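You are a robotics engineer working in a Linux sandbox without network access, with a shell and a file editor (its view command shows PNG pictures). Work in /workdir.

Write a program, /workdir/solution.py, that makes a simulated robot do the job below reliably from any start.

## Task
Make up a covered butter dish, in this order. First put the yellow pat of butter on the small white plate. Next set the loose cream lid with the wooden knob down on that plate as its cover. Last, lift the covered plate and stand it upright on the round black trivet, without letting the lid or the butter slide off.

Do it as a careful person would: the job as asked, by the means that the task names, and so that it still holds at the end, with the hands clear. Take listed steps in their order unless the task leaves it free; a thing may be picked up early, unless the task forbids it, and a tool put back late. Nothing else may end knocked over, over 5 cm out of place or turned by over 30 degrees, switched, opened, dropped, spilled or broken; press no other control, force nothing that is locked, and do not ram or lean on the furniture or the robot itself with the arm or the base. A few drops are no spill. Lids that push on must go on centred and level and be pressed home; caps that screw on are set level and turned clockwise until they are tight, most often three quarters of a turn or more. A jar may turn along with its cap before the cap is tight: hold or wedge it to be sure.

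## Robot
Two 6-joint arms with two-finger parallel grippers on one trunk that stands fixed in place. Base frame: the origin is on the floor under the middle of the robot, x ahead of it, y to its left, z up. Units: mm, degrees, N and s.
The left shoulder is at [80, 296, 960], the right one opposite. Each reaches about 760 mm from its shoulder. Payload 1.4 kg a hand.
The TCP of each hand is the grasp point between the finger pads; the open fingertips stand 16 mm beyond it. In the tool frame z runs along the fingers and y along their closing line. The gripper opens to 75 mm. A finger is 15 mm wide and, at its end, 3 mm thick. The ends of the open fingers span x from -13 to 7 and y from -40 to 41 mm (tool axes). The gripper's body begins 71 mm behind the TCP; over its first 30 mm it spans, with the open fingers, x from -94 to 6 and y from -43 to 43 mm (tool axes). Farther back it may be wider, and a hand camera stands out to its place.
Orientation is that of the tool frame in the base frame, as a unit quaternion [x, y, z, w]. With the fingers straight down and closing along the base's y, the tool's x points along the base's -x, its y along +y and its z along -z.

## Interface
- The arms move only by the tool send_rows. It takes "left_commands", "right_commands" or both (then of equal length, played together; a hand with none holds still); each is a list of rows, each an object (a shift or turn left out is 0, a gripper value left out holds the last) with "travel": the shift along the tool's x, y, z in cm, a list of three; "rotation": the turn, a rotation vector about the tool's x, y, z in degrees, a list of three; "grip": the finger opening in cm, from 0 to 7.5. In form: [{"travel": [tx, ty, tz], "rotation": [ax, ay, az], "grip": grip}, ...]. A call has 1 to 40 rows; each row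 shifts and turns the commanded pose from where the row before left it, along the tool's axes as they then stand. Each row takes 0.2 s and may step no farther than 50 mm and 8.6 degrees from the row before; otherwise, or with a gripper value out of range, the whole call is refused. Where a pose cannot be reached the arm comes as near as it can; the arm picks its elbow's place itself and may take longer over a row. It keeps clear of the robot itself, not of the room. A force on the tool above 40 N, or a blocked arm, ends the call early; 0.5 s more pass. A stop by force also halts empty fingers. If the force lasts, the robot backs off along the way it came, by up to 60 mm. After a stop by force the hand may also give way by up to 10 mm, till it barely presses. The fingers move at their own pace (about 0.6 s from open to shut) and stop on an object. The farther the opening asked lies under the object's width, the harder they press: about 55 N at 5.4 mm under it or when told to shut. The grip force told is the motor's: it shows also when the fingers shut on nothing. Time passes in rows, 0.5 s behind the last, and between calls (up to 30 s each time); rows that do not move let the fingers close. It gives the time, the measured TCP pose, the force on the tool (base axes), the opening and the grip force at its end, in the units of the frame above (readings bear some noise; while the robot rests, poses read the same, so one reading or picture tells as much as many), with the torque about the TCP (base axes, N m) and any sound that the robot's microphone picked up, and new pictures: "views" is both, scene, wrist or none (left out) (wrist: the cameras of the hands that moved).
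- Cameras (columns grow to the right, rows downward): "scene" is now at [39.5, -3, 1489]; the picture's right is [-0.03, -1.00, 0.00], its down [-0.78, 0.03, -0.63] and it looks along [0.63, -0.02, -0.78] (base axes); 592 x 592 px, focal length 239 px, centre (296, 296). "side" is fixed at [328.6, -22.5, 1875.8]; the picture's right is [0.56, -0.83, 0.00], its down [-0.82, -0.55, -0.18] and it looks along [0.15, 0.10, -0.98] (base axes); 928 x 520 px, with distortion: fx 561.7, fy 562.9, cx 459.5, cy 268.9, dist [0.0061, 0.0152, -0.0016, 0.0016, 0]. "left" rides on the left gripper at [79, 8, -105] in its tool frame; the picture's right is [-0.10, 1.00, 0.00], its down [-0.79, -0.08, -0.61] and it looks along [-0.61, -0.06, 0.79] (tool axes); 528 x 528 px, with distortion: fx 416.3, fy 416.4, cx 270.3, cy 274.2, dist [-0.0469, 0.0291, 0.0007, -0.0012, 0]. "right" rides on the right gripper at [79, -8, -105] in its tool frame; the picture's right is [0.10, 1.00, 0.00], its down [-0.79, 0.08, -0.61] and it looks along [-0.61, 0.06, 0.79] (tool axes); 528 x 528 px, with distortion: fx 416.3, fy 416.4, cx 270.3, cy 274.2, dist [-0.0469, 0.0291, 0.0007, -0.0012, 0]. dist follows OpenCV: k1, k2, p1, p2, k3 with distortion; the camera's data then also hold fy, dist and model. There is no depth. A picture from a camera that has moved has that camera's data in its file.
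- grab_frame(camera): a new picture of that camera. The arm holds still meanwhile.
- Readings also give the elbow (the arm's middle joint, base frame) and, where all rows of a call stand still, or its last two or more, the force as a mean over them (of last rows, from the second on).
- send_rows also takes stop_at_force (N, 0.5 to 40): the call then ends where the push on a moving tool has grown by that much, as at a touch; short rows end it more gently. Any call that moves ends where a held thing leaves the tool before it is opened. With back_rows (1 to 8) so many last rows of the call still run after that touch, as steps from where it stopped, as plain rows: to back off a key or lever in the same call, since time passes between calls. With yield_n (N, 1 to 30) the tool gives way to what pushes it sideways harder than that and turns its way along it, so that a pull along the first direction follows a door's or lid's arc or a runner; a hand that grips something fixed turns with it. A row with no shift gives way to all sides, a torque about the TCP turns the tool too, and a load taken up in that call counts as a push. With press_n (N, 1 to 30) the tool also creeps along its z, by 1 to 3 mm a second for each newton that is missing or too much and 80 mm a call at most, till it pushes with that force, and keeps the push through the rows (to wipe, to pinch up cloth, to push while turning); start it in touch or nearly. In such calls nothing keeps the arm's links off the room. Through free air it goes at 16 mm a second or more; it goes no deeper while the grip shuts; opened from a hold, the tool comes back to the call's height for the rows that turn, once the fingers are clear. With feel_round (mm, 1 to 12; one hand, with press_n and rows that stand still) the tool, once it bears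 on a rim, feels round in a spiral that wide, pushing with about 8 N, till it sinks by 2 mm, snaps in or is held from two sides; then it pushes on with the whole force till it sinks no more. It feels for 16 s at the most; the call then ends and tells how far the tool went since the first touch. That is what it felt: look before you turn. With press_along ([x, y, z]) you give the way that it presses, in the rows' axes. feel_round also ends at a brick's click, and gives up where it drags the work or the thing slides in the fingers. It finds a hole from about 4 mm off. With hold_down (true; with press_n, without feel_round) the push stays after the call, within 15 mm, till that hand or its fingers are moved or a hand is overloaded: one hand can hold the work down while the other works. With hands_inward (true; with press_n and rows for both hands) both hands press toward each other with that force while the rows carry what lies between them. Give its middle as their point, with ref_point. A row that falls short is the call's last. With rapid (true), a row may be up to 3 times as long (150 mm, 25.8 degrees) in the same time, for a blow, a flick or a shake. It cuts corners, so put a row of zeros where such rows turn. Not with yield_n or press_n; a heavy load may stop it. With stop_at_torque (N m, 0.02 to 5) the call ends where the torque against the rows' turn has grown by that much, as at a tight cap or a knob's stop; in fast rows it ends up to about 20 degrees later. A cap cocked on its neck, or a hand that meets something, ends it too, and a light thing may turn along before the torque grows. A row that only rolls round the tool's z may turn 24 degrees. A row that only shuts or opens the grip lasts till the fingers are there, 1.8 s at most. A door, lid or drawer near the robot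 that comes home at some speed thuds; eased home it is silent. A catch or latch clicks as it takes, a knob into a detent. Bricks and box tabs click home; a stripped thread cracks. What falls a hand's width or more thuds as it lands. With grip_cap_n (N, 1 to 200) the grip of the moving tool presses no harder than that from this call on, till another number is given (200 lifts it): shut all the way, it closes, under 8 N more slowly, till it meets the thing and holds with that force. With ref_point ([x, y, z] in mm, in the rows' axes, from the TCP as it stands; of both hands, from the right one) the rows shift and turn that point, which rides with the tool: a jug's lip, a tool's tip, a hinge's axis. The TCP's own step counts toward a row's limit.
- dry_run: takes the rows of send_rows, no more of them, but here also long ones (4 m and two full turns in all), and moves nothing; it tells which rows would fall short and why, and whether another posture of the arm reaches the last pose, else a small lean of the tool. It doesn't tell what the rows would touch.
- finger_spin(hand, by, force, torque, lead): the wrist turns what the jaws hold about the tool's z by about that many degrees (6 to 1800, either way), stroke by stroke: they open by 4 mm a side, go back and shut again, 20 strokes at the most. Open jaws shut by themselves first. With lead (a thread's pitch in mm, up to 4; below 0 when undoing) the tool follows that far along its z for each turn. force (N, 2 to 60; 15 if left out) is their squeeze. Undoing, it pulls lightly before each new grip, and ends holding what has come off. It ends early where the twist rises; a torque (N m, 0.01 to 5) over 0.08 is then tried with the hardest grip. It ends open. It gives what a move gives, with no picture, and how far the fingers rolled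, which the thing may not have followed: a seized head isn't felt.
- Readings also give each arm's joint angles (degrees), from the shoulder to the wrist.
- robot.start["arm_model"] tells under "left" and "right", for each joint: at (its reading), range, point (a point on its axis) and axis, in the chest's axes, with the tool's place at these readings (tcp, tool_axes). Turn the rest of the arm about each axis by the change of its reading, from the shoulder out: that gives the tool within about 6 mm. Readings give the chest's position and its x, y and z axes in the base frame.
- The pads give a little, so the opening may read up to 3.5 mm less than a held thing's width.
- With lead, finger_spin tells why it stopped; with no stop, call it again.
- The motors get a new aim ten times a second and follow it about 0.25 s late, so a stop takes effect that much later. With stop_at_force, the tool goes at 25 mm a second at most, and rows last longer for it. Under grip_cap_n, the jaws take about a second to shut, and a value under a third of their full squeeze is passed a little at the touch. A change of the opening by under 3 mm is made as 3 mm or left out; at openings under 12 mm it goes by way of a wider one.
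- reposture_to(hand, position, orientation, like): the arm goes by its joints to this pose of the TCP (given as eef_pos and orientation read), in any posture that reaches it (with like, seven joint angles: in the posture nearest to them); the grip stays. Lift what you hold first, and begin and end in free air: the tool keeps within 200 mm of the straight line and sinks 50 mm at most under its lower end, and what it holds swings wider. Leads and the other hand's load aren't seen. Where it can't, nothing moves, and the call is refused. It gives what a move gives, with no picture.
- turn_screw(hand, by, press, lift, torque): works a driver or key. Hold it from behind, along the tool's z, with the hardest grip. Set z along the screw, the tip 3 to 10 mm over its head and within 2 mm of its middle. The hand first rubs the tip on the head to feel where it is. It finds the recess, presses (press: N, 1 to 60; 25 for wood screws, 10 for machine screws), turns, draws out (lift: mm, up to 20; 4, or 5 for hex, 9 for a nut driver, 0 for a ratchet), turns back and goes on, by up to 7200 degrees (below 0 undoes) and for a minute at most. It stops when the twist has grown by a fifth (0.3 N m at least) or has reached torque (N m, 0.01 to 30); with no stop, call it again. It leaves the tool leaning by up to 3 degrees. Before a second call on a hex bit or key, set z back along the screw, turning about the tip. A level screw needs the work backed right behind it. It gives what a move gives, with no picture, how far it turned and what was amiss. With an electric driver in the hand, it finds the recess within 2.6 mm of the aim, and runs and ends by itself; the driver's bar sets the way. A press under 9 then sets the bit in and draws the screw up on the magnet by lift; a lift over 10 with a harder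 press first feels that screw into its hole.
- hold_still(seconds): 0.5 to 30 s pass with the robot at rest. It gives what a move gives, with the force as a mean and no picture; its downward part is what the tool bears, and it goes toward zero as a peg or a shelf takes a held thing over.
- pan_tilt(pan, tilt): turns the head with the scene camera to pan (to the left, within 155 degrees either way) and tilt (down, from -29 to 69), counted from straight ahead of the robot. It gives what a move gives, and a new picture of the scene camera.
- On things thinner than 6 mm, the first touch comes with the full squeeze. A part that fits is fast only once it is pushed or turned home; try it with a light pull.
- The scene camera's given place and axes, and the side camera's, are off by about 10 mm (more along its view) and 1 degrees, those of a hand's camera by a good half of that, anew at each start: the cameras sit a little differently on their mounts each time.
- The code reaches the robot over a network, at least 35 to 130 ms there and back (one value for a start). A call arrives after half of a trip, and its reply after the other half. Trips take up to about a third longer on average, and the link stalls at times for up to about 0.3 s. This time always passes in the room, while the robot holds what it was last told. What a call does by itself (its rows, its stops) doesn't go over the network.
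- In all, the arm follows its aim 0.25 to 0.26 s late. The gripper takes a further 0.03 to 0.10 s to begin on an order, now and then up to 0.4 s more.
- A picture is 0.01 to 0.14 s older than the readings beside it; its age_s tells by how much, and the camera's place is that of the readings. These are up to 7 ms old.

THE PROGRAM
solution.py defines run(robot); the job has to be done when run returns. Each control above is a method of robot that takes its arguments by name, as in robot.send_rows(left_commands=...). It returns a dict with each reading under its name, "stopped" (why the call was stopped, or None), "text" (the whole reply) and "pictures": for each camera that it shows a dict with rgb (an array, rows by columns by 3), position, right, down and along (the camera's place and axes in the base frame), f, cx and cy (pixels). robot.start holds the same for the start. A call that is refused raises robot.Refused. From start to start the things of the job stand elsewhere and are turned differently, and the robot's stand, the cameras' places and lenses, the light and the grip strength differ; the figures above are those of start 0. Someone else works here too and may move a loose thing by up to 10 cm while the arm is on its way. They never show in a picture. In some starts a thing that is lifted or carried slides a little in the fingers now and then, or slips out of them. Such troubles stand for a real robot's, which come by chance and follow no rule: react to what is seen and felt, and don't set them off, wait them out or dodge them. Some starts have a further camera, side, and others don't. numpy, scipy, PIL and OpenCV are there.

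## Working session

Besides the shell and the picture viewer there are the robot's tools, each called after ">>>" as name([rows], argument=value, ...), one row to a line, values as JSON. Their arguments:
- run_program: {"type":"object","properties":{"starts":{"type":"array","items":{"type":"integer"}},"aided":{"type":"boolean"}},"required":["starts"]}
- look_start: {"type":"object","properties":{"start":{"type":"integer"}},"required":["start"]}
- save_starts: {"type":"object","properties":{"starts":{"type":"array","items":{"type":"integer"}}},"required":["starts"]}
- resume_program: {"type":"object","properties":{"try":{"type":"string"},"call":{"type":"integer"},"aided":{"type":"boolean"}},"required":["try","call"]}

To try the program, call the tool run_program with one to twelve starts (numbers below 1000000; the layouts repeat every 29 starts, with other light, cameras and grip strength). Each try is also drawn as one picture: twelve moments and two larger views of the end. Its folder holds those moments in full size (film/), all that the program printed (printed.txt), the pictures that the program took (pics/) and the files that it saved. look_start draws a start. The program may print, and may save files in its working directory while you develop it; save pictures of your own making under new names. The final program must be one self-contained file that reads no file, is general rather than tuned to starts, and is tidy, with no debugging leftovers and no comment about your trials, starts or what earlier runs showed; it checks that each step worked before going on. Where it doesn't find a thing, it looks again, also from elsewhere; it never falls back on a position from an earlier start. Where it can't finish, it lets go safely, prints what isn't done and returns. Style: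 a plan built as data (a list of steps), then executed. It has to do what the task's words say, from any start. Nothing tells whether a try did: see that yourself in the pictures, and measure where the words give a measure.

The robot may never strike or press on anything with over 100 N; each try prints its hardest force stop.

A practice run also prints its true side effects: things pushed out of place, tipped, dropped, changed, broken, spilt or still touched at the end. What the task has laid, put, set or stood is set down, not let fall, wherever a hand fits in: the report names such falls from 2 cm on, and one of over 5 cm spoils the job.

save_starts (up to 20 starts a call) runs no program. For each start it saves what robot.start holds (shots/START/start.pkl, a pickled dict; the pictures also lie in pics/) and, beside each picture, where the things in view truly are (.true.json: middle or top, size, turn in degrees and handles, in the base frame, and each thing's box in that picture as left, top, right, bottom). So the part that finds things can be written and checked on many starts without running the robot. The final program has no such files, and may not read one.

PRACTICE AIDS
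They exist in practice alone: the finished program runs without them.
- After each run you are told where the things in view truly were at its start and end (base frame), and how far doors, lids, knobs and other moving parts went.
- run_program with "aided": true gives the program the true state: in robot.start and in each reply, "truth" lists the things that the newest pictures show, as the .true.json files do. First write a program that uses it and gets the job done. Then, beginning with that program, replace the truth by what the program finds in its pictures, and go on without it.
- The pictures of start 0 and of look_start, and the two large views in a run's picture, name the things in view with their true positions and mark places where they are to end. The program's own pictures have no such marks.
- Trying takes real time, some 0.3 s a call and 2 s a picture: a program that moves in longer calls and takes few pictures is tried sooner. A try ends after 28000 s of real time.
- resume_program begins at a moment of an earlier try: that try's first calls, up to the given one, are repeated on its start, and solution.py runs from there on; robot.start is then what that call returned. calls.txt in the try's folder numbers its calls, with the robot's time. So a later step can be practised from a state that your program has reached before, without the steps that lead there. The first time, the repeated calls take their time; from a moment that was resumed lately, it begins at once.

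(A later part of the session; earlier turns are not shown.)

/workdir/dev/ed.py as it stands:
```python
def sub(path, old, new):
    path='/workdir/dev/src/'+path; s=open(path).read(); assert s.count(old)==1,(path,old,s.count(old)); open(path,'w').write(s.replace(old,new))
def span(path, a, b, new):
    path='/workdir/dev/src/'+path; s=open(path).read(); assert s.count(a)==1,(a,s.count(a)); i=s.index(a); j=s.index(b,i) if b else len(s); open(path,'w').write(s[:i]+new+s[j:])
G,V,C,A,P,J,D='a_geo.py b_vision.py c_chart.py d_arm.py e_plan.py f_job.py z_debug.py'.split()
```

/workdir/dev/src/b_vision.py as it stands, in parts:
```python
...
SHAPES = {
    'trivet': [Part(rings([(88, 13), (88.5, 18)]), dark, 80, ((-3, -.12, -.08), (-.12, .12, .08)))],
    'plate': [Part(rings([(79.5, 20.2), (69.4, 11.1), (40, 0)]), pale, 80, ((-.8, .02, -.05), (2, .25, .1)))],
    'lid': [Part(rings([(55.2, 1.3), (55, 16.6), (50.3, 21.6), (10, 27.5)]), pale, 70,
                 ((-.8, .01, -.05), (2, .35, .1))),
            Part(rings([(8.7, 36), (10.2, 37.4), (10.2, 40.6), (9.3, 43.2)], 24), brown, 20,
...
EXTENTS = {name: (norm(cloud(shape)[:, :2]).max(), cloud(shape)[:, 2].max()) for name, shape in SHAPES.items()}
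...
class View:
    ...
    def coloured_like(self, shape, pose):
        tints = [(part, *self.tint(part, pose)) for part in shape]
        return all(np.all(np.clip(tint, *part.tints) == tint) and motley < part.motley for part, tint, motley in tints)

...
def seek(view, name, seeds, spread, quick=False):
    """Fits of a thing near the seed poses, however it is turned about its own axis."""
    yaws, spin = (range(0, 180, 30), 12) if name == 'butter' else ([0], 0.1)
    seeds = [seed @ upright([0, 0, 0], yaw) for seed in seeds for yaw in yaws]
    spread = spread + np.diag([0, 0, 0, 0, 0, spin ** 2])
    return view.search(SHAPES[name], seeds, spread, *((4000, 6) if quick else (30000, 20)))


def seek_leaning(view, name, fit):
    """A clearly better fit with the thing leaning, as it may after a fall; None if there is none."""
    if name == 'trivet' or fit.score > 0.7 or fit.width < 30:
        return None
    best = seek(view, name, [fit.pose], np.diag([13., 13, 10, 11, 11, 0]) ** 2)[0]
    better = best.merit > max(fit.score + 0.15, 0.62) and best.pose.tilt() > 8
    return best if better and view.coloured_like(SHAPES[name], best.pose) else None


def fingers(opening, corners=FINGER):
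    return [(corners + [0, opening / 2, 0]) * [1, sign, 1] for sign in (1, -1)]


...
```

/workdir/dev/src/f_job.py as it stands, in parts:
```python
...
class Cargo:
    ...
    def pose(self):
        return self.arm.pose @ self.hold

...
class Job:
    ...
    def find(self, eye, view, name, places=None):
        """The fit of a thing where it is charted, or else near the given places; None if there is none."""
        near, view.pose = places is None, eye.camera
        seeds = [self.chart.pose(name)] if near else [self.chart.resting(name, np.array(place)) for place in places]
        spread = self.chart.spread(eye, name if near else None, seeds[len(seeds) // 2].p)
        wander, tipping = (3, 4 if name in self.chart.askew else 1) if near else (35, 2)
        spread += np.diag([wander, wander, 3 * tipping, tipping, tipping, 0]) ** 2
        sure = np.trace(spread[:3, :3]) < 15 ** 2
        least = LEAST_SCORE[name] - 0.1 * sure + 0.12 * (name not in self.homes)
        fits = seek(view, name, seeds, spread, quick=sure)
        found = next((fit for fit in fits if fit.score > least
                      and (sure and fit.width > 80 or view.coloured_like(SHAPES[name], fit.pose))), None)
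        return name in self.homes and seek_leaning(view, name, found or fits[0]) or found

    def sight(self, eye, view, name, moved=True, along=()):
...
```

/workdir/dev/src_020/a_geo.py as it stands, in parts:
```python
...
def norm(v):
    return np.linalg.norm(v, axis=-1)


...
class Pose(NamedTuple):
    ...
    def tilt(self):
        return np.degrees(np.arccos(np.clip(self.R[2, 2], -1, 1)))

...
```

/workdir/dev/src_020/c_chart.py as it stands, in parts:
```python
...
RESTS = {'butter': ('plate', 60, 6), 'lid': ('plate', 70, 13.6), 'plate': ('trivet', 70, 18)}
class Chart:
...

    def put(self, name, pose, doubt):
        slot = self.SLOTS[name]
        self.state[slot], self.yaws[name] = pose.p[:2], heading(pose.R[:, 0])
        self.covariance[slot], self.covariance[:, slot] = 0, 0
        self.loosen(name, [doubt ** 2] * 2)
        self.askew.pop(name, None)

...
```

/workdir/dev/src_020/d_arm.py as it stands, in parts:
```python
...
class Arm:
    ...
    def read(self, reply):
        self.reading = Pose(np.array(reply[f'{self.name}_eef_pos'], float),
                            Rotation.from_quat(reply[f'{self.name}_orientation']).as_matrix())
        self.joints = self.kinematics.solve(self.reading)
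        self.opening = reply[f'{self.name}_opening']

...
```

View /workdir/pics/m.png

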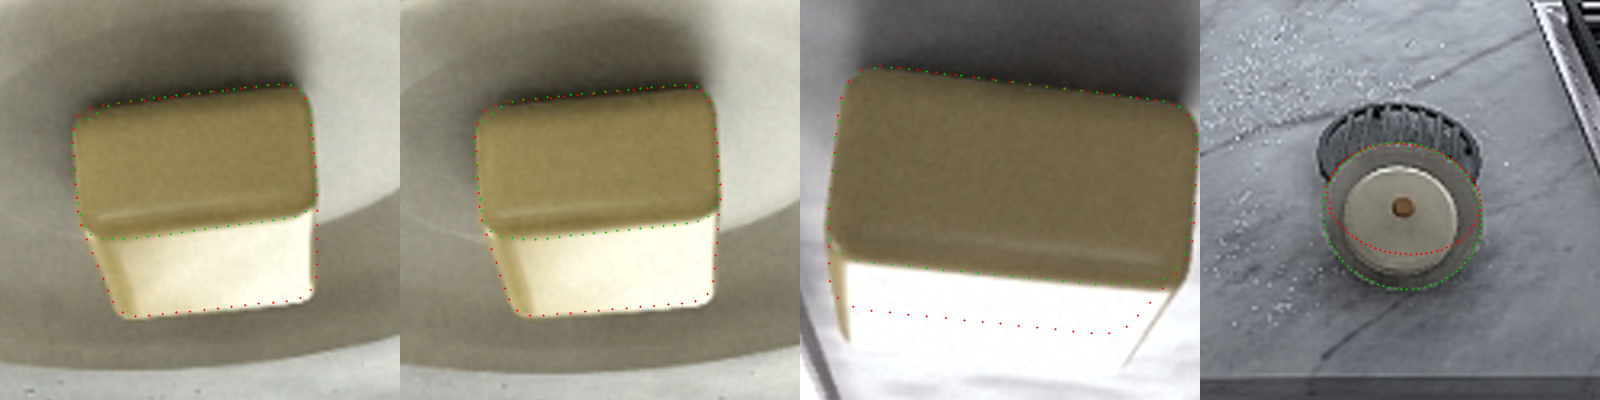

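```bash
cd /workdir/dev; cat > p6.py <<'E'
from ed import *
span(V, 'def seek_leaning(', 'def fingers(', '''def seek_leaning(view, name, fit):
    """A clearly better fit with the thing leaning, as it may after a fall; None if there is none."""
    if fit.score > 0.72 or fit.width < 30:
        return None
    best = seek(view, name, [fit.pose], np.diag([13., 13, 10, 11, 11, 0]) ** 2)[0]
    better = best.score > fit.score + 0.13 and best.merit > 0.6 and view.coloured_like(SHAPES[name], best.pose)
    return best if better and best.pose.tilt() > 7 and best.pose.p[2] > fit.pose.p[2] - 8 else None


''')
sub(J, '''        return name in self.homes and seek_leaning(view, name, found or fits[0]) or found
''', '''        best = found or fits[0]
        return self.chart.may_lean(name, best.pose.p[:2]) and seek_leaning(view, name, best) or found
''')
sub(C, '''    def put(self, name, pose, doubt):''', '''    def may_lean(self, name, place):
        """Whether a thing that is carried would lie partly on another one at this place."""
        return name in RESTS and any(20 < norm(place - self[other]) < EXTENTS[name][0] + EXTENTS[other][0]
                                     for other in self.yaws if other != name)

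    def put(self, name, pose, doubt):''')
E
python p6.py; awk 'length>120' src/[a-y]_*.py; cat toys.txt | head -30; sed -n 1,140p toy.py
```

```text
1 move_butter=(60,-60,200)
2 move_plate=(50,70,200)
3 move_lid=(-60,60,150)
4 move_trivet=(-40,80,250)
6 slip_butter=60
7 slip_lid=90
8 slip_plate=120
9 slip_plate=230
10 slip_lid=150
11 slide_butter=50 slide_lid=50 slide_plate=50
12 move_trivet=(30,-70,90)
13 move_plate=(40,-50,60)
"""Toy stand-in for the robot: tests the program's logic offline. usage: toy.py layout event..."""
import sys,os,glob,pickle,builtins
import lib
from lib import *
COL={'trivet':[(50,50,52)],'plate':[(222,218,200)],'lid':[(205,195,165),(140,95,60)],'butter':[(225,200,120)]}
FR=np.array([.1,.45,.35,.25,.1,.15])
class Toy:
    class Refused(Exception): pass
    def __init__(s,st,T,events,seed=0):
        s.start=st; s.rng=np.random.default_rng(seed); s.ev=dict(events); s.n=0; s.notes=[]
        s.P={k:true_pose(T,k) for k in SHAPES}; s.K={h:Kinematics(st,h) for h in SIDES}
        s.read={h:readpose(st,h) for h in SIDES}; s.cmd=dict(s.read); s.open={h:75. for h in SIDES}
        s.err={h:s.rng.normal(size=6)*[.4,.5,.7,1.5,1.5,1.5] for h in SIDES}
        s.mount={h:s.read[h].inverse()@given_pose(st['pictures'][h]) for h in SIDES}
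        s.head=given_pose(st['pictures']['scene']); s.pt=st['head pan, tilt']; s.held=None; s.lifts={}
    def tool(s,h): return s.K[h].pose(s.K[h].solve(s.read[h])+s.err[h])
    def rest(s,k):
        p=s.P[k].p; z=910; on=lambda o,d: norm((p-s.P[o].p)[:2])<d
        if k=='plate' and on('trivet',70): z=928
        if k=='butter' and on('plate',60): z=s.P['plate'].p[2]+6
        if k=='lid' and on('plate',70): z=s.P['plate'].p[2]+13
        s.P[k]=upright([*p[:2],z],heading(s.P[k].R[:,0]))
        return p[2]-z
    def riders(s,k): return [o for o in ('butter','lid') if k=='plate' and apart(s.P[o],s.P[k])<60]
    def drop(s):
        h,hs=s.held; s.held=None; s.notes.append(f"{list(hs)[0]} fell {[s.rest(k) for k in hs][0]:.0f}")
    def shift(s,k,d):
        for o in [k]+s.riders(k): s.P[o]=Pose(s.P[o].p+[*d,0],s.P[o].R)
        for o in ('plate','butter','lid'): s.rest(o)
        s.notes.append(f'moved {k}')
    def reply(s,stopped=None,**pics):
        s.n+=1; r={'stopped':stopped,'pictures':pics,'time_s':s.n}
        for h in SIDES: r.update({h+'_eef_pos':s.read[h].p,h+'_orientation':Rotation.from_matrix(s.read[h].R).as_quat(),h+'_opening':s.open[h],h+'_ft_force':np.zeros(3),h+'_gripper_force':0})
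        return r
    def send_rows(s,left_commands=None,right_commands=None,**o):
        h='left' if left_commands else 'right'; rows=left_commands or right_commands
        if len(rows)>40 or any(norm(np.array(r.get('travel',[0])))>5 or norm(np.array(r.get('rotation',[0])))>8.6 or not 0<=r.get('grip',0)<=7.5 for r in rows): s.notes.append('REFUSED'); raise s.Refused('rows')
        for r in rows:
            s.cmd[h]=s.cmd[h]@Pose(10*np.array(r.get('travel',[0,0,0.])),turn(r.get('rotation',[0,0,0])))
            q=s.K[h].solve(s.cmd[h]); now=s.K[h].solve(s.read[h])
            if s.K[h].margin(q)<-12: s.notes.append('SHORT'); s.cmd[h]=s.read[h]; return s.reply('short')
            if s.held and s.held[0]==h and 'plate' in s.held[1]:
                t,ax,pv=s.K[h].chain(q); g=Arm.GIVE*np.sum(ax*np.cross(s.P['plate'].p-pv,-.00981*.4*UP),1)
                floor=928 if apart(s.P['plate'],s.P['trivet'])<70 else 910
                for f in np.linspace(1,0,11):
                    if (s.K[h].pose(q+f*g+s.err[h])@s.held[1]['plate']).p[2]>floor-1: break
                q=q+f*g
            s.read[h]=s.K[h].pose(np.clip(now,q-FR,q+FR)); t=s.tool(h)
            if s.held and s.held[0]==h:
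                for k,v in s.held[1].items(): s.P[k]=t@v
                k=list(s.held[1])[0]; far=apart(s.P[k],s.org)
                if s.ev.get('slip_'+k,1e9)<far: del s.ev['slip_'+k]; s.drop(); s.open[h]=0; s.cmd[h]=s.read[h]; return s.reply('left the tool')
                if s.ev.get('slide_'+k,1e9)<far:
                    del s.ev['slide_'+k]; d=Pose(np.array([0,0,7.]),turn([0,12,0]) if k!='plate' else turn([0,8,0])); s.held=h,{a:d@b for a,b in s.held[1].items()}; s.notes.append('slid')
            for k in SHAPES:
                if 'move_'+k in s.ev and norm(t.p-s.P[k].p)<s.ev['move_'+k][2] and not (s.held and k in s.held[1]): s.shift(k,s.ev.pop('move_'+k)[:2])
            if 'grip' in r:
                g=10*r['grip']
                if g>0 and s.held and s.held[0]==h: s.drop()
                s.open[h]=g
                if g==0:
                    pad=t.apply([0,0,5]); d={k:pad-s.P[k].p for k in SHAPES}
                    for k,miss,w in (('lid',norm(d['lid']-40*UP),20.5),('butter',norm(d['butter']-14*UP),38.),('plate',np.hypot(norm(d['plate'][:2])-77,d['plate'][2]-17),2.2)):
                        if miss<9: s.held=h,{o:t.inverse()@s.P[o] for o in [k]+s.riders(k)}; s.open[h]=w; s.org=s.P[k]; break
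        return s.reply()
    def shot(s,name,cam,given,hand=None):
        pic=dict(s.start['pictures'][name]); v=View(pic,cam); im=np.full((*v.size[::-1],3),165,np.uint8)
        def fill(pts,c):
            if ((pts-cam.p)@cam.R[:,2]).min()>5: cv2.fillConvexPoly(im,cv2.convexHull((16*v.project(pts)).round().astype(np.int32)),c,cv2.LINE_AA,4)
        for k in sorted(SHAPES,key=lambda k:s.P[k].p[2]+dict(trivet=0,plate=1,butter=2,lid=3)[k]):
            if k=='butter' and apart(s.P[k],s.P['lid'])<30 and s.P['lid'].p[2]-s.P[k].p[2]<12: continue
            if k==s.ev.get('gone') or not hand and k==s.ev.get('blind'): continue
            for part,c in zip(SHAPES[k],COL[k]): fill(s.P[k].apply(part.cloud),c)
        if hand:
            for f in fingers(s.open[hand]): fill(s.tool(hand).apply(f),(35,35,35))
        pic.update(rgb=np.clip(im+s.rng.normal(size=im.shape)*2,0,255).astype(np.uint8),position=given.p,right=given.R[:,0],down=given.R[:,1],along=given.R[:,2])
        return s.reply(**{name:pic})
    def grab_frame(s,camera): return s.shot(camera,s.tool(camera)@s.mount[camera],s.read[camera]@s.mount[camera],camera)
    def pan_tilt(s,pan,tilt):
        g=Pose(s.head.p,turn(pan*UP)@turn([0,tilt-s.pt[1],0])@turn(-s.pt[0]*UP)@s.head.R)
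        return s.shot('scene',g@Pose(np.array([4,-5,8.]),turn([.5,-.6,.4])),g)
def play(n,events):
    st,T=[(st,T) for m,st,T in shots() if m==n][0]; toy=Toy(st,T,events)
    d=f'/workdir/runs/toy_{n}'; os.makedirs(d,exist_ok=True); os.chdir(d)
    G={}; exec(compile(''.join(open(f).read() for f in sorted(glob.glob('/workdir/dev/src/*.py'))),'solution.py','exec'),G)
    G['Pose']; G['fit_mount']=lambda view,nominal,opening:(nominal,1); G['run'](toy); P=toy.P
    builtins.print(n,events,'calls',toy.n,toy.notes,'gaps',[round(apart(P[a],P[b])) for a,b in (('butter','plate'),('lid','plate'),('plate','trivet'))],'held',bool(toy.held))
if __name__=='__main__': play(sys.argv[1],eval('dict('+','.join(sys.argv[2:])+')'))
```

```bash
cd /workdir/dev; grep -n 'may_lean\|seek_leaning\|self.done\|slant' src/*.py; cat build.sh; ./build.sh; xargs -P2 -L1 python toy.py < toys.txt
```

```text
src/b_vision.py:238:def seek_leaning(view, name, fit):
src/c_chart.py:42:    def may_lean(self, name, place):
src/e_plan.py:35:    slant: float            # how far it may lean there
src/e_plan.py:54:    Step('put the butter on the plate', 'butter', 'plate', within=15, slant=25, grips=grips_on_block,
src/e_plan.py:57:    Step('cover the plate with the lid', 'lid', 'plate', within=10, slant=6, grips=grips_on_knob,
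src/e_plan.py:60:    Step('stand the covered plate on the trivet', 'plate', 'trivet', within=30, slant=6, grips=grips_on_rim,
src/f_job.py:72:        self.done = Counter()   # how often each step was carried out
src/f_job.py:96:        return self.chart.may_lean(name, best.pose.p[:2]) and seek_leaning(view, name, best) or found
src/f_job.py:439:            grace = 6 * (later or self.done[step.words] > 1)
src/f_job.py:441:                    and self.chart.pose(step.thing).tilt() < step.slant + grace):
src/f_job.py:455:        if self.chart.pose('plate').tilt() > STEPS['plate'].slant:
src/f_job.py:485:                self.done[step.words] += 1
#!/bin/bash
cd /workdir/dev/src
if [ "$1" = final ]; then cat [a-y]_*.py > /workdir/solution.py; else cat [a-z]_*.py > /workdir/solution.py; fi
python -m py_compile /workdir/solution.py && rm -rf /workdir/__pycache__; wc -l /workdir/solution.py
1418 /workdir/solution.py
The covered dish is on the trivet.
2 {'move_plate': (50, 70, 200)} calls 136 ['moved plate', 'butter fell -5', 'lid fell -2', 'plate fell -7'] gaps [7, 3, 4] held False
The covered dish is on the trivet.
1 {'move_butter': (60, -60, 200)} calls 138 ['moved butter', 'butter fell -2', 'lid fell -4', 'plate fell -10'] gaps [2, 3, 6] held False
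The covered dish is on the trivet.
3 {'move_lid': (-60, 60, 150)} calls 142 ['butter fell -5', 'moved lid', 'lid fell -1', 'plate fell -8'] gaps [2, 2, 6] held False
The covered dish is on the trivet.
4 {'move_trivet': (-40, 80, 250)} calls 139 ['butter fell -4', 'lid fell -4', 'moved trivet', 'plate fell -6'] gaps [2, 2, 3] held False
Setback: the right arm was stopped: left the tool
The covered dish is on the trivet.
6 {'slip_butter': 60} calls 160 ['butter fell 34', 'butter fell 1', 'lid fell -4', 'plate fell -10'] gaps [1, 2, 5] held False
Setback: the left arm was stopped: left the tool
The covered dish is on the trivet.
7 {'slip_lid': 90} calls 163 ['butter fell -2', 'lid fell 42', 'lid fell -4', 'plate fell -8'] gaps [1, 3, 6] held False
Setback: the right arm was stopped: left the tool
The covered dish is on the trivet.
9 {'slip_plate': 230} calls 128 ['butter fell -3', 'lid fell -7', 'plate fell 8'] gaps [3, 5, 2] held False
Setback: the right arm was stopped: left the tool
The covered dish is on the trivet.
8 {'slip_plate': 120} calls 165 ['butter fell -2', 'lid fell -5', 'plate fell 35', 'plate fell -10'] gaps [1, 5, 7] held False
The covered dish is on the trivet.
11 {'slide_butter': 50, 'slide_lid': 50, 'slide_plate': 50} calls 127 ['slid', 'butter fell -2', 'slid', 'lid fell -6', 'slid', 'plate fell -12'] gaps [1, 4, 4] held False
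Setback: the right arm was stopped: left the tool
The covered dish is on the trivet.
10 {'slip_lid': 150} calls 209 ['butter fell -2', 'lid fell 32', 'lid fell -4', 'lid fell -3', 'plate fell -7'] gaps [2, 3, 8] held False
The covered dish is on the trivet.
12 {'move_trivet': (30, -70, 90)} calls 183 ['butter fell -3', 'lid fell -2', 'moved trivet', 'plate fell 8', 'plate fell -13'] gaps [1, 2, 4] held False
The covered dish is on the trivet.
13 {'move_plate': (40, -50, 60)} calls 137 ['moved plate', 'butter fell -1', 'lid fell -3', 'plate fell -11'] gaps [1, 3, 7] held False
```

```bash
cd /workdir/dev; cat > setdrops.py <<'E'
import re,sys
K={26:(770,17),1:(756,-30),3:(811,105),4:(772,115),6:(738,-18),7:(801,-85),8:(770,-135),10:(835,-220),11:(675,-111),12:(745,-78),13:(699,155),15:(790,-88),16:(765,12),18:(817,133),19:(824,-169),25:(745,-70),21:(792,40),28:(806,95)}
d={K[int(a)]:(b,int(c)) for a,b,c in (x.split(':') for x in sys.argv[1:])}
f='/workdir/dev/src/z_debug.py'; s=open(f).read()
open(f,'w').write(re.sub(r'(?m)^_DROPS = .*#DROPS$',f'_DROPS = {d} #DROPS',s))
E
python setdrops.py 11:plate:105 3:plate:130 7:plate:92 13:plate:150 6:butter:75 12:butter:55 1:butter:88 8:lid:48; ./build.sh
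```

```text
1418 /workdir/solution.py
```

>>> run_program(starts=[11,3,7,13,6,12,1,8], aided=true)

```text
start 11: the program ran to its end; ended at 595 s after 424 calls; force stops 0; side effects: none; picture: runs/021_start11/film.png
truly, at the start (base frame, mm): butter pat middle [460.0, -260.0, 921.0]; butter plate top [464.0, -62.0, 916.0], turned -92.0 degrees; lid middle [463.0, 170.0, 932.0], turned -90.0 degrees; side plate middle [464.0, -62.0, 920.0], turned -92.0 degrees; trivet top [675.0, -111.0, 928.0], turned -11.0 degrees; oven mode dial middle [374.0, -512.0, 817.0], turned to 0.0 degrees (shut 0.0, open 270.0); white pie dish middle [508.0, 420.0, 932.0], turned -90.0 degrees; cherry pie middle [509.0, 421.0, 939.0], turned -90.0 degrees; front left hob knob middle [538.0, -578.0, 924.0], turned to 0.0 degrees (shut 0.0, open 180.0); baking unit top drawer middle [631.0, 90.0, 744.0], slid to 0.0 (shut 0.0, open 420.0); trivet middle [675.0, -111.0, 919.0], turned -11.0 degrees; back left hob knob middle [538.0, -668.0, 924.0], turned to 0.0 degrees (shut 0.0, open 180.0)
truly, at the end (base frame, mm): butter pat middle [649.0, -79.0, 945.0]; butter plate top [654.0, -90.0, 934.0], turned -82.0 degrees; lid middle [656.0, -84.0, 963.0], turned -97.0 degrees; side plate middle [654.0, -90.0, 938.0], turned -82.0 degrees; trivet top [675.0, -111.0, 928.0], turned -11.0 degrees; oven mode dial middle [374.0, -512.0, 817.0], turned to 0.0 degrees (shut 0.0, open 270.0); cherry pie middle [509.0, 423.0, 939.0], turned -87.0 degrees; white pie dish middle [508.0, 421.0, 932.0], turned -90.0 degrees; front left hob knob middle [538.0, -578.0, 924.0], turned to 0.0 degrees (shut 0.0, open 180.0); pastry strip middle [409.0, 747.0, 916.0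]; pastry strip middle [456.0, 746.0, 916.0]; back left hob knob middle [538.0, -668.0, 924.0], turned to 0.0 degrees (shut 0.0, open 180.0); pastry strip middle [500.0, 750.0, 916.0]; pastry strip middle [549.0, 747.0, 916.0]; back right hob knob middle [538.0, -758.0, 924.0], turned to 0.0 degrees (shut 0.0, open 180.0); baking sheet middle [573.0, 748.0, 919.0], turned 0.0 degrees
truly, parts that move: oven mode dial turns from 0 (shut) to 270 (open) degrees: 0 at the start, 0 to 0 on the way, 0 at the end; front left hob knob turns from 0 (shut) to 180 (open) degrees: 0 at the start, 0 to 0 on the way, 0 at the end; baking unit top drawer slides from 0 (shut) to 420 (open) mm: 0 at the start, 0 to 0 on the way, 0 at the end; back left hob knob turns from 0 (shut) to 180 (open) degrees: 0 at the start, 0 to 0 on the way, 0 at the end; back right hob knob turns from 0 (shut) to 180 (open) degrees: 0 at the start, 0 to 0 on the way, 0 at the end
Setback: the left arm was stopped: stopped in row 8 (left hand): the held thing left the tool; the commanded pose is now the measured one
Setback: HARNESS let go
Setback: cannot bring the fingers round the plate
Setback: the plate is not in the fingers
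Setback: cannot bring the fingers round the plate
The covered dish is on the trivet.

start 3: the program ran to its end; ended at 371 s after 261 calls; force stops 0; side effects: none; picture: runs/021_start3/film.png
truly, at the start (base frame, mm): butter pat middle [445.0, -145.0, 921.0]; butter plate top [440.0, 77.0, 916.0], turned -137.0 degrees; lid middle [494.0, 270.0, 932.0], turned -90.0 degrees; side plate middle [440.0, 77.0, 920.0], turned -137.0 degrees; trivet top [811.0, 105.0, 928.0], turned 10.0 degrees; oven mode dial middle [274.0, -412.0, 817.0], turned to 0.0 degrees (shut 0.0, open 270.0); front left hob knob middle [438.0, -478.0, 924.0], turned to 0.0 degrees (shut 0.0, open 180.0); back left hob knob middle [438.0, -568.0, 924.0], turned to 0.0 degrees (shut 0.0, open 180.0); back right hob knob middle [438.0, -658.0, 924.0], turned to 0.0 degrees (shut 0.0, open 180.0); cherry pie middle [539.0, 520.0, 939.0], turned -90.0 degrees; white pie dish middle [539.0, 520.0, 932.0], turned -90.0 degrees; baking unit top drawer middle [531.0, 190.0, 744.0], slid to 0.0 (shut 0.0, open 420.0); hob grate middle [674.0, -434.0, 931.0], turned -90.0 degrees
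truly, at the end (base frame, mm): butter pat middle [805.0, 96.0, 945.0]; butter plate top [809.0, 102.0, 934.0], turned -120.0 degrees; lid middle [809.0, 98.0, 963.0], turned -79.0 degrees; side plate middle [809.0, 102.0, 938.0], turned -120.0 degrees; trivet top [811.0, 105.0, 928.0], turned 10.0 degrees; oven mode dial middle [274.0, -412.0, 817.0], turned to 0.0 degrees (shut 0.0, open 270.0); front left hob knob middle [438.0, -478.0, 924.0], turned to 0.0 degrees (shut 0.0, open 180.0); back left hob knob middle [438.0, -568.0, 924.0], turned to 0.0 degrees (shut 0.0, open 180.0); back right hob knob middle [438.0, -658.0, 924.0], turned to 0.0 degrees (shut 0.0, open 180.0); cherry pie middle [539.0, 520.0, 939.0], turned -90.0 degrees; white pie dish middle [539.0, 520.0, 932.0], turned -90.0 degrees; oven temperature dial middle [274.0, -752.0, 817.0], turned to 0.0 degrees (shut 0.0, open 260.0); front right hob knob middle [438.0, -748.0, 924.0], turned to 0.0 degrees (shut 0.0, open 180.0); pastry strip middle [440.0, 847.0, 916.0]; hob grate middle [674.0, -434.0, 931.0], turned -90.0 degrees
truly, parts that move: oven mode dial turns from 0 (shut) to 270 (open) degrees: 0 at the start, 0 to 0 on the way, 0 at the end; front left hob knob turns from 0 (shut) to 180 (open) degrees: 0 at the start, 0 to 0 on the way, 0 at the end; back left hob knob turns from 0 (shut) to 180 (open) degrees: 0 at the start, 0 to 0 on the way, 0 at the end; back right hob knob turns from 0 (shut) to 180 (open) degrees: 0 at the start, 0 to 0 on the way, 0 at the end; baking unit top drawer slides from 0 (shut) to 420 (open) mm: 0 at the start, 0 to 0 on the way, 0 at the end; oven temperature dial turns from 0 (shut) to 260 (open) degrees: 0 at the start, 0 to 0 on the way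, 0 at the end; front right hob knob turns from 0 (shut) to 180 (open) degrees: 0 at the start, 0 to 0 on the way, 0 at the end
Setback: the left arm was stopped: stopped in row 6 (left hand): the held thing left the tool; the commanded pose is now the measured one
Setback: HARNESS let go
The covered dish is on the trivet.

start 7: the program ran to its end; ended at 531 s after 300 calls; force stops 4, the hardest at 76 N; side effects: pie dish was pushed out of place; picture: runs/021_start7/film.png
truly, at the start (base frame, mm): butter pat middle [580.0, -219.0, 921.0]; butter plate top [426.0, -70.0, 916.0], turned -19.0 degrees; lid middle [490.0, 144.0, 932.0], turned -90.0 degrees; side plate middle [426.0, -70.0, 920.0], turned -19.0 degrees; trivet top [801.0, -85.0, 928.0], turned 161.0 degrees; oven mode dial middle [324.0, -462.0, 817.0], turned to 0.0 degrees (shut 0.0, open 270.0); cherry pie middle [535.0, 394.0, 939.0], turned -90.0 degrees; baking unit top drawer middle [581.0, 140.0, 744.0], slid to 0.0 (shut 0.0, open 420.0); front left hob knob middle [488.0, -528.0, 924.0], turned to 0.0 degrees (shut 0.0, open 180.0); back left hob knob middle [488.0, -618.0, 924.0], turned to 0.0 degrees (shut 0.0, open 180.0)
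truly, at the end (base frame, mm): butter pat middle [688.0, -43.0, 936.0]; butter plate top [702.0, -49.0, 929.0], turned -27.0 degrees; lid middle [680.0, -44.0, 954.0], turned -125.0 degrees; side plate middle [701.0, -49.0, 933.0], turned -27.0 degrees; trivet top [801.0, -85.0, 928.0], turned 161.0 degrees; oven mode dial middle [324.0, -462.0, 817.0], turned to 0.0 degrees (shut 0.0, open 270.0); front left hob knob middle [488.0, -528.0, 924.0], turned to 0.0 degrees (shut 0.0, open 180.0); back left hob knob middle [488.0, -618.0, 924.0], turned to 0.0 degrees (shut 0.0, open 180.0); pastry strip middle [436.0, 721.0, 916.0]; back right hob knob middle [488.0, -708.0, 924.0], turned to 0.0 degrees (shut 0.0, open 180.0); pastry strip middle [483.0, 720.0, 916.0]; pastry strip middle [527.0, 724.0, 916.0]; oven temperature dial middle [324.0, -802.0, 817.0], turned to 0.0 degrees (shut 0.0, open 260.0); front right hob knob middle [488.0, -798.0, 924.0], turned to 0.0 degrees (shut 0.0, open 180.0); pastry strip middle [576.0, 721.0, 916.0]; cherry pie middle [610.0, 227.0, 939.0], turned -96.0 degrees
truly, parts that move: oven mode dial turns from 0 (shut) to 270 (open) degrees: 0 at the start, 0 to 0 on the way, 0 at the end; baking unit top drawer slides from 0 (shut) to 420 (open) mm: 0 at the start, 0 to 0 on the way, 0 at the end; front left hob knob turns from 0 (shut) to 180 (open) degrees: 0 at the start, 0 to 0 on the way, 0 at the end; back left hob knob turns from 0 (shut) to 180 (open) degrees: 0 at the start, 0 to 0 on the way, 0 at the end; back right hob knob turns from 0 (shut) to 180 (open) degrees: 0 at the start, 0 to 0 on the way, 0 at the end; oven temperature dial turns from 0 (shut) to 260 (open) degrees: 0 at the start, 0 to 0 on the way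, 0 at the end; front right hob knob turns from 0 (shut) to 180 (open) degrees: 0 at the start, 0 to 0 on the way, 0 at the end
Setback: HARNESS let go
Setback: cannot bring the fingers round the plate
Setback: the fingers missed the plate
Setback: the plate is not where it was
Setback: cannot bring the fingers round the plate
Setback: the left arm was stopped: stopped in row 19 (left hand): the force on the tool passed its limit at 40 N (the readings are from after the stop); the commanded pose is now the measured one
Setback: the plate is not where it was
Setback: the left arm was stopped: stopped in row 20 (left hand): the force on the tool passed its limit at 76 N (the readings are from after the stop); the commanded pose is now the measured one
Setback: the fingers missed the plate
Setback: the plate is not where it was
Setback: the plate is not where it was
Setback: the plate is not where it was
Setback: the left arm was stopped: stopped in row 16 (left hand): the force on the tool passed its limit at 40 N (the readings are from after the stop); the commanded pose is now the measured one
Setback: the left arm was stopped: stopped in row 20 (left hand): the force on the tool passed its limit at 60 N (the readings are from after the stop); the commanded pose is now the measured one
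Not done: cover the plate with the lid; stand the covered plate on the trivet

start 13: the program ran to its end; ended at 267 s after 191 calls; force stops 0; side effects: none; picture: runs/021_start13/film.png
truly, at the start (base frame, mm): butter pat middle [489.0, -130.0, 921.0]; butter plate top [442.0, 97.0, 916.0], turned 83.0 degrees; lid middle [490.0, 353.0, 932.0], turned -90.0 degrees; side plate middle [442.0, 97.0, 920.0], turned 83.0 degrees; trivet top [699.0, 155.0, 928.0], turned 18.0 degrees; oven mode dial middle [324.0, -362.0, 817.0], turned to 0.0 degrees (shut 0.0, open 270.0); front left hob knob middle [488.0, -428.0, 924.0], turned to 0.0 degrees (shut 0.0, open 180.0); baking unit top drawer middle [581.0, 240.0, 744.0], slid to 0.0 (shut 0.0, open 420.0); back left hob knob middle [488.0, -518.0, 924.0], turned to 0.0 degrees (shut 0.0, open 180.0); trivet middle [699.0, 155.0, 919.0], turned 18.0 degrees; back right hob knob middle [488.0, -608.0, 924.0], turned to 0.0 degrees (shut 0.0, open 180.0); cherry pie middle [535.0, 603.0, 939.0], turned -90.0 degrees
truly, at the end (base frame, mm): butter pat middle [683.0, 160.0, 945.0]; butter plate top [692.0, 155.0, 934.0], turned 93.0 degrees; lid middle [683.0, 153.0, 964.0], turned -99.0 degrees; side plate middle [692.0, 155.0, 938.0], turned 93.0 degrees; trivet top [699.0, 155.0, 928.0], turned 18.0 degrees; oven mode dial middle [324.0, -362.0, 817.0], turned to 0.0 degrees (shut 0.0, open 270.0); front left hob knob middle [488.0, -428.0, 924.0], turned to 0.0 degrees (shut 0.0, open 180.0); back left hob knob middle [488.0, -518.0, 924.0], turned to 0.0 degrees (shut 0.0, open 180.0); back right hob knob middle [488.0, -608.0, 924.0], turned to 0.0 degrees (shut 0.0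, open 180.0); cherry pie middle [535.0, 603.0, 939.0], turned -90.0 degrees; oven temperature dial middle [324.0, -702.0, 817.0], turned to 0.0 degrees (shut 0.0, open 260.0); white pie dish middle [535.0, 603.0, 932.0], turned -90.0 degrees; front right hob knob middle [488.0, -698.0, 924.0], turned to 0.0 degrees (shut 0.0, open 180.0)
truly, parts that move: oven mode dial turns from 0 (shut) to 270 (open) degrees: 0 at the start, 0 to 0 on the way, 0 at the end; front left hob knob turns from 0 (shut) to 180 (open) degrees: 0 at the start, 0 to 0 on the way, 0 at the end; baking unit top drawer slides from 0 (shut) to 420 (open) mm: 0 at the start, 0 to 0 on the way, 0 at the end; back left hob knob turns from 0 (shut) to 180 (open) degrees: 0 at the start, 0 to 0 on the way, 0 at the end; back right hob knob turns from 0 (shut) to 180 (open) degrees: 0 at the start, 0 to 0 on the way, 0 at the end; oven temperature dial turns from 0 (shut) to 260 (open) degrees: 0 at the start, 0 to 0 on the way, 0 at the end; front right hob knob turns from 0 (shut) to 180 (open) degrees: 0 at the start, 0 to 0 on the way, 0 at the end; baking unit middle drawer slides from 0 (shut) to 420 (open) mm: 0 at the start, 0 to 0 on the way, 0 at the end
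Setback: HARNESS let go
The covered dish is on the trivet.

start 6: the program ran to its end; ended at 270 s after 173 calls; force stops 0; side effects: none; picture: runs/021_start6/film.png
truly, at the start (base frame, mm): butter pat middle [461.0, -151.0, 921.0]; butter plate top [440.0, 28.0, 916.0], turned -28.0 degrees; lid middle [462.0, 270.0, 932.0], turned -90.0 degrees; side plate middle [440.0, 28.0, 920.0], turned -28.0 degrees; trivet top [738.0, -18.0, 928.0], turned 138.0 degrees; oven mode dial middle [324.0, -412.0, 817.0], turned to 0.0 degrees (shut 0.0, open 270.0); front left hob knob middle [488.0, -478.0, 924.0], turned to 0.0 degrees (shut 0.0, open 180.0); baking unit top drawer middle [581.0, 190.0, 744.0], slid to 0.0 (shut 0.0, open 420.0); cherry pie middle [507.0, 520.0, 939.0], turned -90.0 degrees; back left hob knob middle [488.0, -568.0, 924.0], turned to 0.0 degrees (shut 0.0, open 180.0)
truly, at the end (base frame, mm): butter pat middle [737.0, -13.0, 945.0]; butter plate top [731.0, -17.0, 934.0], turned -44.0 degrees; lid middle [735.0, -15.0, 964.0], turned -135.0 degrees; side plate middle [731.0, -17.0, 938.0], turned -44.0 degrees; trivet top [738.0, -18.0, 928.0], turned 138.0 degrees; oven mode dial middle [324.0, -412.0, 817.0], turned to 0.0 degrees (shut 0.0, open 270.0); front left hob knob middle [488.0, -478.0, 924.0], turned to 0.0 degrees (shut 0.0, open 180.0); cherry pie middle [507.0, 520.0, 939.0], turned -90.0 degrees; back left hob knob middle [488.0, -568.0, 924.0], turned to 0.0 degrees (shut 0.0, open 180.0); white pie dish middle [507.0, 520.0, 932.0], turned -90.0 degrees; back right hob knob middle [488.0, -658.0, 924.0], turned to 0.0 degrees (shut 0.0, open 180.0); oven temperature dial middle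 [324.0, -752.0, 817.0], turned to 0.0 degrees (shut 0.0, open 260.0); front right hob knob middle [488.0, -748.0, 924.0], turned to 0.0 degrees (shut 0.0, open 180.0)
truly, parts that move: oven mode dial turns from 0 (shut) to 270 (open) degrees: 0 at the start, 0 to 0 on the way, 0 at the end; front left hob knob turns from 0 (shut) to 180 (open) degrees: 0 at the start, 0 to 0 on the way, 0 at the end; baking unit top drawer slides from 0 (shut) to 420 (open) mm: 0 at the start, 0 to 0 on the way, 0 at the end; back left hob knob turns from 0 (shut) to 180 (open) degrees: 0 at the start, 0 to 0 on the way, 0 at the end; back right hob knob turns from 0 (shut) to 180 (open) degrees: 0 at the start, 0 to 0 on the way, 0 at the end; front right hob knob turns from 0 (shut) to 180 (open) degrees: 0 at the start, 0 to 0 on the way, 0 at the end; oven temperature dial turns from 0 (shut) to 260 (open) degrees: 0 at the start, 0 to 0 on the way, 0 at the end
Setback: HARNESS let go
The covered dish is on the trivet.

start 12: the program ran to its end; ended at 700 s after 334 calls; force stops 0; side effects: butter tipped; butter pat was let fall 3 cm into its place; picture: runs/021_start12/film.png
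truly, at the start (base frame, mm): butter pat middle [573.0, -176.0, 921.0]; butter plate top [428.0, 16.0, 916.0], turned -24.0 degrees; lid middle [530.0, 220.0, 932.0], turned -90.0 degrees; side plate middle [428.0, 16.0, 920.0], turned -24.0 degrees; trivet top [745.0, -78.0, 928.0], turned 19.0 degrees; oven mode dial middle [324.0, -462.0, 817.0], turned to 0.0 degrees (shut 0.0, open 270.0); baking unit top drawer middle [581.0, 140.0, 744.0], slid to 0.0 (shut 0.0, open 420.0); front left hob knob middle [488.0, -528.0, 924.0], turned to 0.0 degrees (shut 0.0, open 180.0); cherry pie middle [575.0, 470.0, 939.0], turned -90.0 degrees; back left hob knob middle [488.0, -618.0, 924.0], turned to 0.0 degrees (shut 0.0, open 180.0)
truly, at the end (base frame, mm): butter pat middle [453.0, -16.0, 930.0]; butter plate top [430.0, 15.0, 916.0], turned -26.0 degrees; lid middle [530.0, 220.0, 932.0], turned -90.0 degrees; side plate middle [430.0, 15.0, 920.0], turned -26.0 degrees; trivet top [745.0, -78.0, 928.0], turned 19.0 degrees; oven mode dial middle [324.0, -462.0, 817.0], turned to 0.0 degrees (shut 0.0, open 270.0); front left hob knob middle [488.0, -528.0, 924.0], turned to 0.0 degrees (shut 0.0, open 180.0); back left hob knob middle [488.0, -618.0, 924.0], turned to 0.0 degrees (shut 0.0, open 180.0); cherry pie middle [575.0, 470.0, 939.0], turned -90.0 degrees; white pie dish middle [575.0, 470.0, 932.0], turned -90.0 degrees; back right hob knob middle [488.0, -708.0, 924.0], turned to 0.0 degrees (shut 0.0, open 180.0); oven temperature dial middle [324.0, -802.0, 817.0], turned to 0.0 degrees (shut 0.0, open 260.0); pastry strip middle [475.0, 797.0, 916.0]; front right hob knob middle [488.0, -798.0, 924.0], turned to 0.0 degrees (shut 0.0, open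 180.0)
truly, parts that move: oven mode dial turns from 0 (shut) to 270 (open) degrees: 0 at the start, 0 to 0 on the way, 0 at the end; baking unit top drawer slides from 0 (shut) to 420 (open) mm: 0 at the start, 0 to 0 on the way, 0 at the end; front left hob knob turns from 0 (shut) to 180 (open) degrees: 0 at the start, 0 to 0 on the way, 0 at the end; back left hob knob turns from 0 (shut) to 180 (open) degrees: 0 at the start, 0 to 0 on the way, 0 at the end; back right hob knob turns from 0 (shut) to 180 (open) degrees: 0 at the start, 0 to 0 on the way, 0 at the end; front right hob knob turns from 0 (shut) to 180 (open) degrees: 0 at the start, 0 to 0 on the way, 0 at the end; oven temperature dial turns from 0 (shut) to 260 (open) degrees: 0 at the start, 0 to 0 on the way, 0 at the end
Setback: the right arm was stopped: stopped in row 6 (right hand): the held thing left the tool; the commanded pose is now the measured one
Setback: the butter is not where it was
Setback: the butter is not where it was
Setback: the butter is not where it was
Setback: the butter is not where it was
Setback: the butter is not where it was
Setback: the butter is not where it was
Setback: the butter is not where it was
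Setback: the butter is not where it was
Setback: the right arm was stopped: stopped in row 6 (right hand): the held thing left the tool; the commanded pose is now the measured one
Setback: the right arm was stopped: stopped in row 18 (right hand): the held thing left the tool; the commanded pose is now the measured one
Setback: HARNESS let go
Setback: the butter is not where it was
Setback: the butter is not where it was
Setback: the butter is not where it was
Setback: the butter is not where it was
Not done: put the butter on the plate; cover the plate with the lid; stand the covered plate on the trivet

start 1: the program ran to its end; ended at 488 s after 173 calls; force stops 0; side effects: none; picture: runs/021_start1/film.png
truly, at the start (base frame, mm): butter pat middle [517.0, -190.0, 921.0]; butter plate top [461.0, -23.0, 916.0], turned -179.0 degrees; lid middle [489.0, 170.0, 932.0], turned -90.0 degrees; side plate middle [461.0, -23.0, 920.0], turned -179.0 degrees; trivet top [756.0, -30.0, 928.0], turned 9.0 degrees; oven mode dial middle [374.0, -512.0, 817.0], turned to 0.0 degrees (shut 0.0, open 270.0); white pie dish middle [534.0, 420.0, 932.0], turned -90.0 degrees; cherry pie middle [534.0, 420.0, 939.0], turned -90.0 degrees; front left hob knob middle [538.0, -578.0, 924.0], turned to 0.0 degrees (shut 0.0, open 180.0); baking unit top drawer middle [631.0, 90.0, 744.0], slid to 0.0 (shut 0.0, open 420.0); back left hob knob middle [538.0, -668.0, 924.0], turned to 0.0 degrees (shut 0.0, open 180.0)
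truly, at the end (base frame, mm): butter pat middle [495.0, -118.0, 929.0]; butter plate top [461.0, -23.0, 916.0], turned -179.0 degrees; lid middle [489.0, 170.0, 932.0], turned -90.0 degrees; side plate middle [461.0, -23.0, 920.0], turned -179.0 degrees; trivet top [756.0, -30.0, 928.0], turned 9.0 degrees; oven mode dial middle [374.0, -512.0, 817.0], turned to 0.0 degrees (shut 0.0, open 270.0); cherry pie middle [534.0, 420.0, 939.0], turned -90.0 degrees; white pie dish middle [534.0, 420.0, 932.0], turned -90.0 degrees; front left hob knob middle [538.0, -578.0, 924.0], turned to 0.0 degrees (shut 0.0, open 180.0); pastry strip middle [435.0, 747.0, 916.0]; back left hob knob middle [538.0, -668.0, 924.0], turned to 0.0 degrees (shut 0.0, open 180.0); pastry strip middle [482.0, 746.0, 916.0]; pastry strip middle [526.0, 750.0, 916.0]; back right hob knob middle [538.0, -758.0, 924.0], turned to 0.0 degrees (shut 0.0, open 180.0); pastry strip middle [575.0, 747.0, 916.0]
truly, parts that move: oven mode dial turns from 0 (shut) to 270 (open) degrees: 0 at the start, 0 to 0 on the way, 0 at the end; front left hob knob turns from 0 (shut) to 180 (open) degrees: 0 at the start, 0 to 0 on the way, 0 at the end; baking unit top drawer slides from 0 (shut) to 420 (open) mm: 0 at the start, 0 to 0 on the way, 0 at the end; back left hob knob turns from 0 (shut) to 180 (open) degrees: 0 at the start, 0 to 0 on the way, 0 at the end; back right hob knob turns from 0 (shut) to 180 (open) degrees: 0 at the start, 0 to 0 on the way, 0 at the end
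Setback: HARNESS let go
Setback: the butter is not where it was
Setback: the butter is not where it was
Setback: the butter is not where it was
Setback: the butter is not where it was
Setback: the butter is not where it was
Setback: the butter is not where it was
Setback: the butter is not where it was
Setback: the butter is not where it was
Setback: the butter is not where it was
Setback: the butter is not where it was
Setback: the butter is not where it was
Setback: the butter is not where it was
Setback: the butter is not where it was
Setback: the butter is not where it was
Setback: the butter is not where it was
Not done: put the butter on the plate; cover the plate with the lid; stand the covered plate on the trivet

start 8: the program ran to its end; ended at 287 s after 201 calls; force stops 0; side effects: none; picture: runs/021_start8/film.png
truly, at the start (base frame, mm): butter pat middle [537.0, -361.0, 921.0]; butter plate top [499.0, -183.0, 916.0], turned -62.0 degrees; lid middle [568.0, 20.0, 932.0], turned -90.0 degrees; side plate middle [499.0, -183.0, 920.0], turned -62.0 degrees; trivet top [770.0, -135.0, 928.0], turned -172.0 degrees; oven mode dial middle [324.0, -662.0, 817.0], turned to 0.0 degrees (shut 0.0, open 270.0); front left hob knob middle [488.0, -728.0, 924.0], turned to 0.0 degrees (shut 0.0, open 180.0); white pie dish middle [613.0, 270.0, 932.0], turned -90.0 degrees; cherry pie middle [613.0, 270.0, 939.0], turned -90.0 degrees; back left hob knob middle [488.0, -818.0, 924.0], turned to 0.0 degrees (shut 0.0, open 180.0); back right hob knob middle [488.0, -908.0, 924.0], turned to 0.0 degrees (shut 0.0, open 180.0); pastry strip middle [514.0, 597.0, 916.0]; pastry strip middle [561.0, 596.0, 916.0]; oven door middle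 [353.0, -832.0, 530.0], turned to -0.0 degrees (shut 0.0, open 88.0); baking unit top drawer middle [581.0, -60.0, 744.0], slid to 0.0 (shut 0.0, open 420.0)
truly, at the end (base frame, mm): butter pat middle [765.0, -129.0, 945.0]; butter plate top [767.0, -132.0, 934.0], turned -63.0 degrees; lid middle [766.0, -131.0, 964.0], turned -106.0 degrees; side plate middle [767.0, -132.0, 938.0], turned -63.0 degrees; trivet top [770.0, -135.0, 928.0], turned -172.0 degrees; oven mode dial middle [324.0, -662.0, 817.0], turned to 0.0 degrees (shut 0.0, open 270.0); pastry strip middle [514.0, 597.0, 916.0]; pastry strip middle [561.0, 596.0, 916.0]; front left hob knob middle [488.0, -728.0, 924.0], turned to 0.0 degrees (shut 0.0, open 180.0); pastry strip middle [605.0, 600.0, 916.0]; cherry pie middle [613.0, 270.0, 939.0], turned -90.0 degrees; white pie dish middle [613.0, 270.0, 932.0], turned -90.0 degrees; pastry strip middle [654.0, 597.0, 916.0]
truly, parts that move: oven mode dial turns from 0 (shut) to 270 (open) degrees: 0 at the start, 0 to 0 on the way, 0 at the end; front left hob knob turns from 0 (shut) to 180 (open) degrees: 0 at the start, 0 to 0 on the way, 0 at the end; back left hob knob turns from 0 (shut) to 180 (open) degrees: 0 at the start, 0 to 0 on the way, 0 at the end; back right hob knob turns from 0 (shut) to 180 (open) degrees: 0 at the start, 0 to 0 on the way, 0 at the end; oven door turns from 0 (shut) to 88 (open) degrees: -0 at the start, -0 to -0 on the way, -0 at the end; baking unit top drawer slides from 0 (shut) to 420 (open) mm: 0 at the start, 0 to 0 on the way, 0 at the end
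Setback: HARNESS let go
The covered dish is on the trivet.
```

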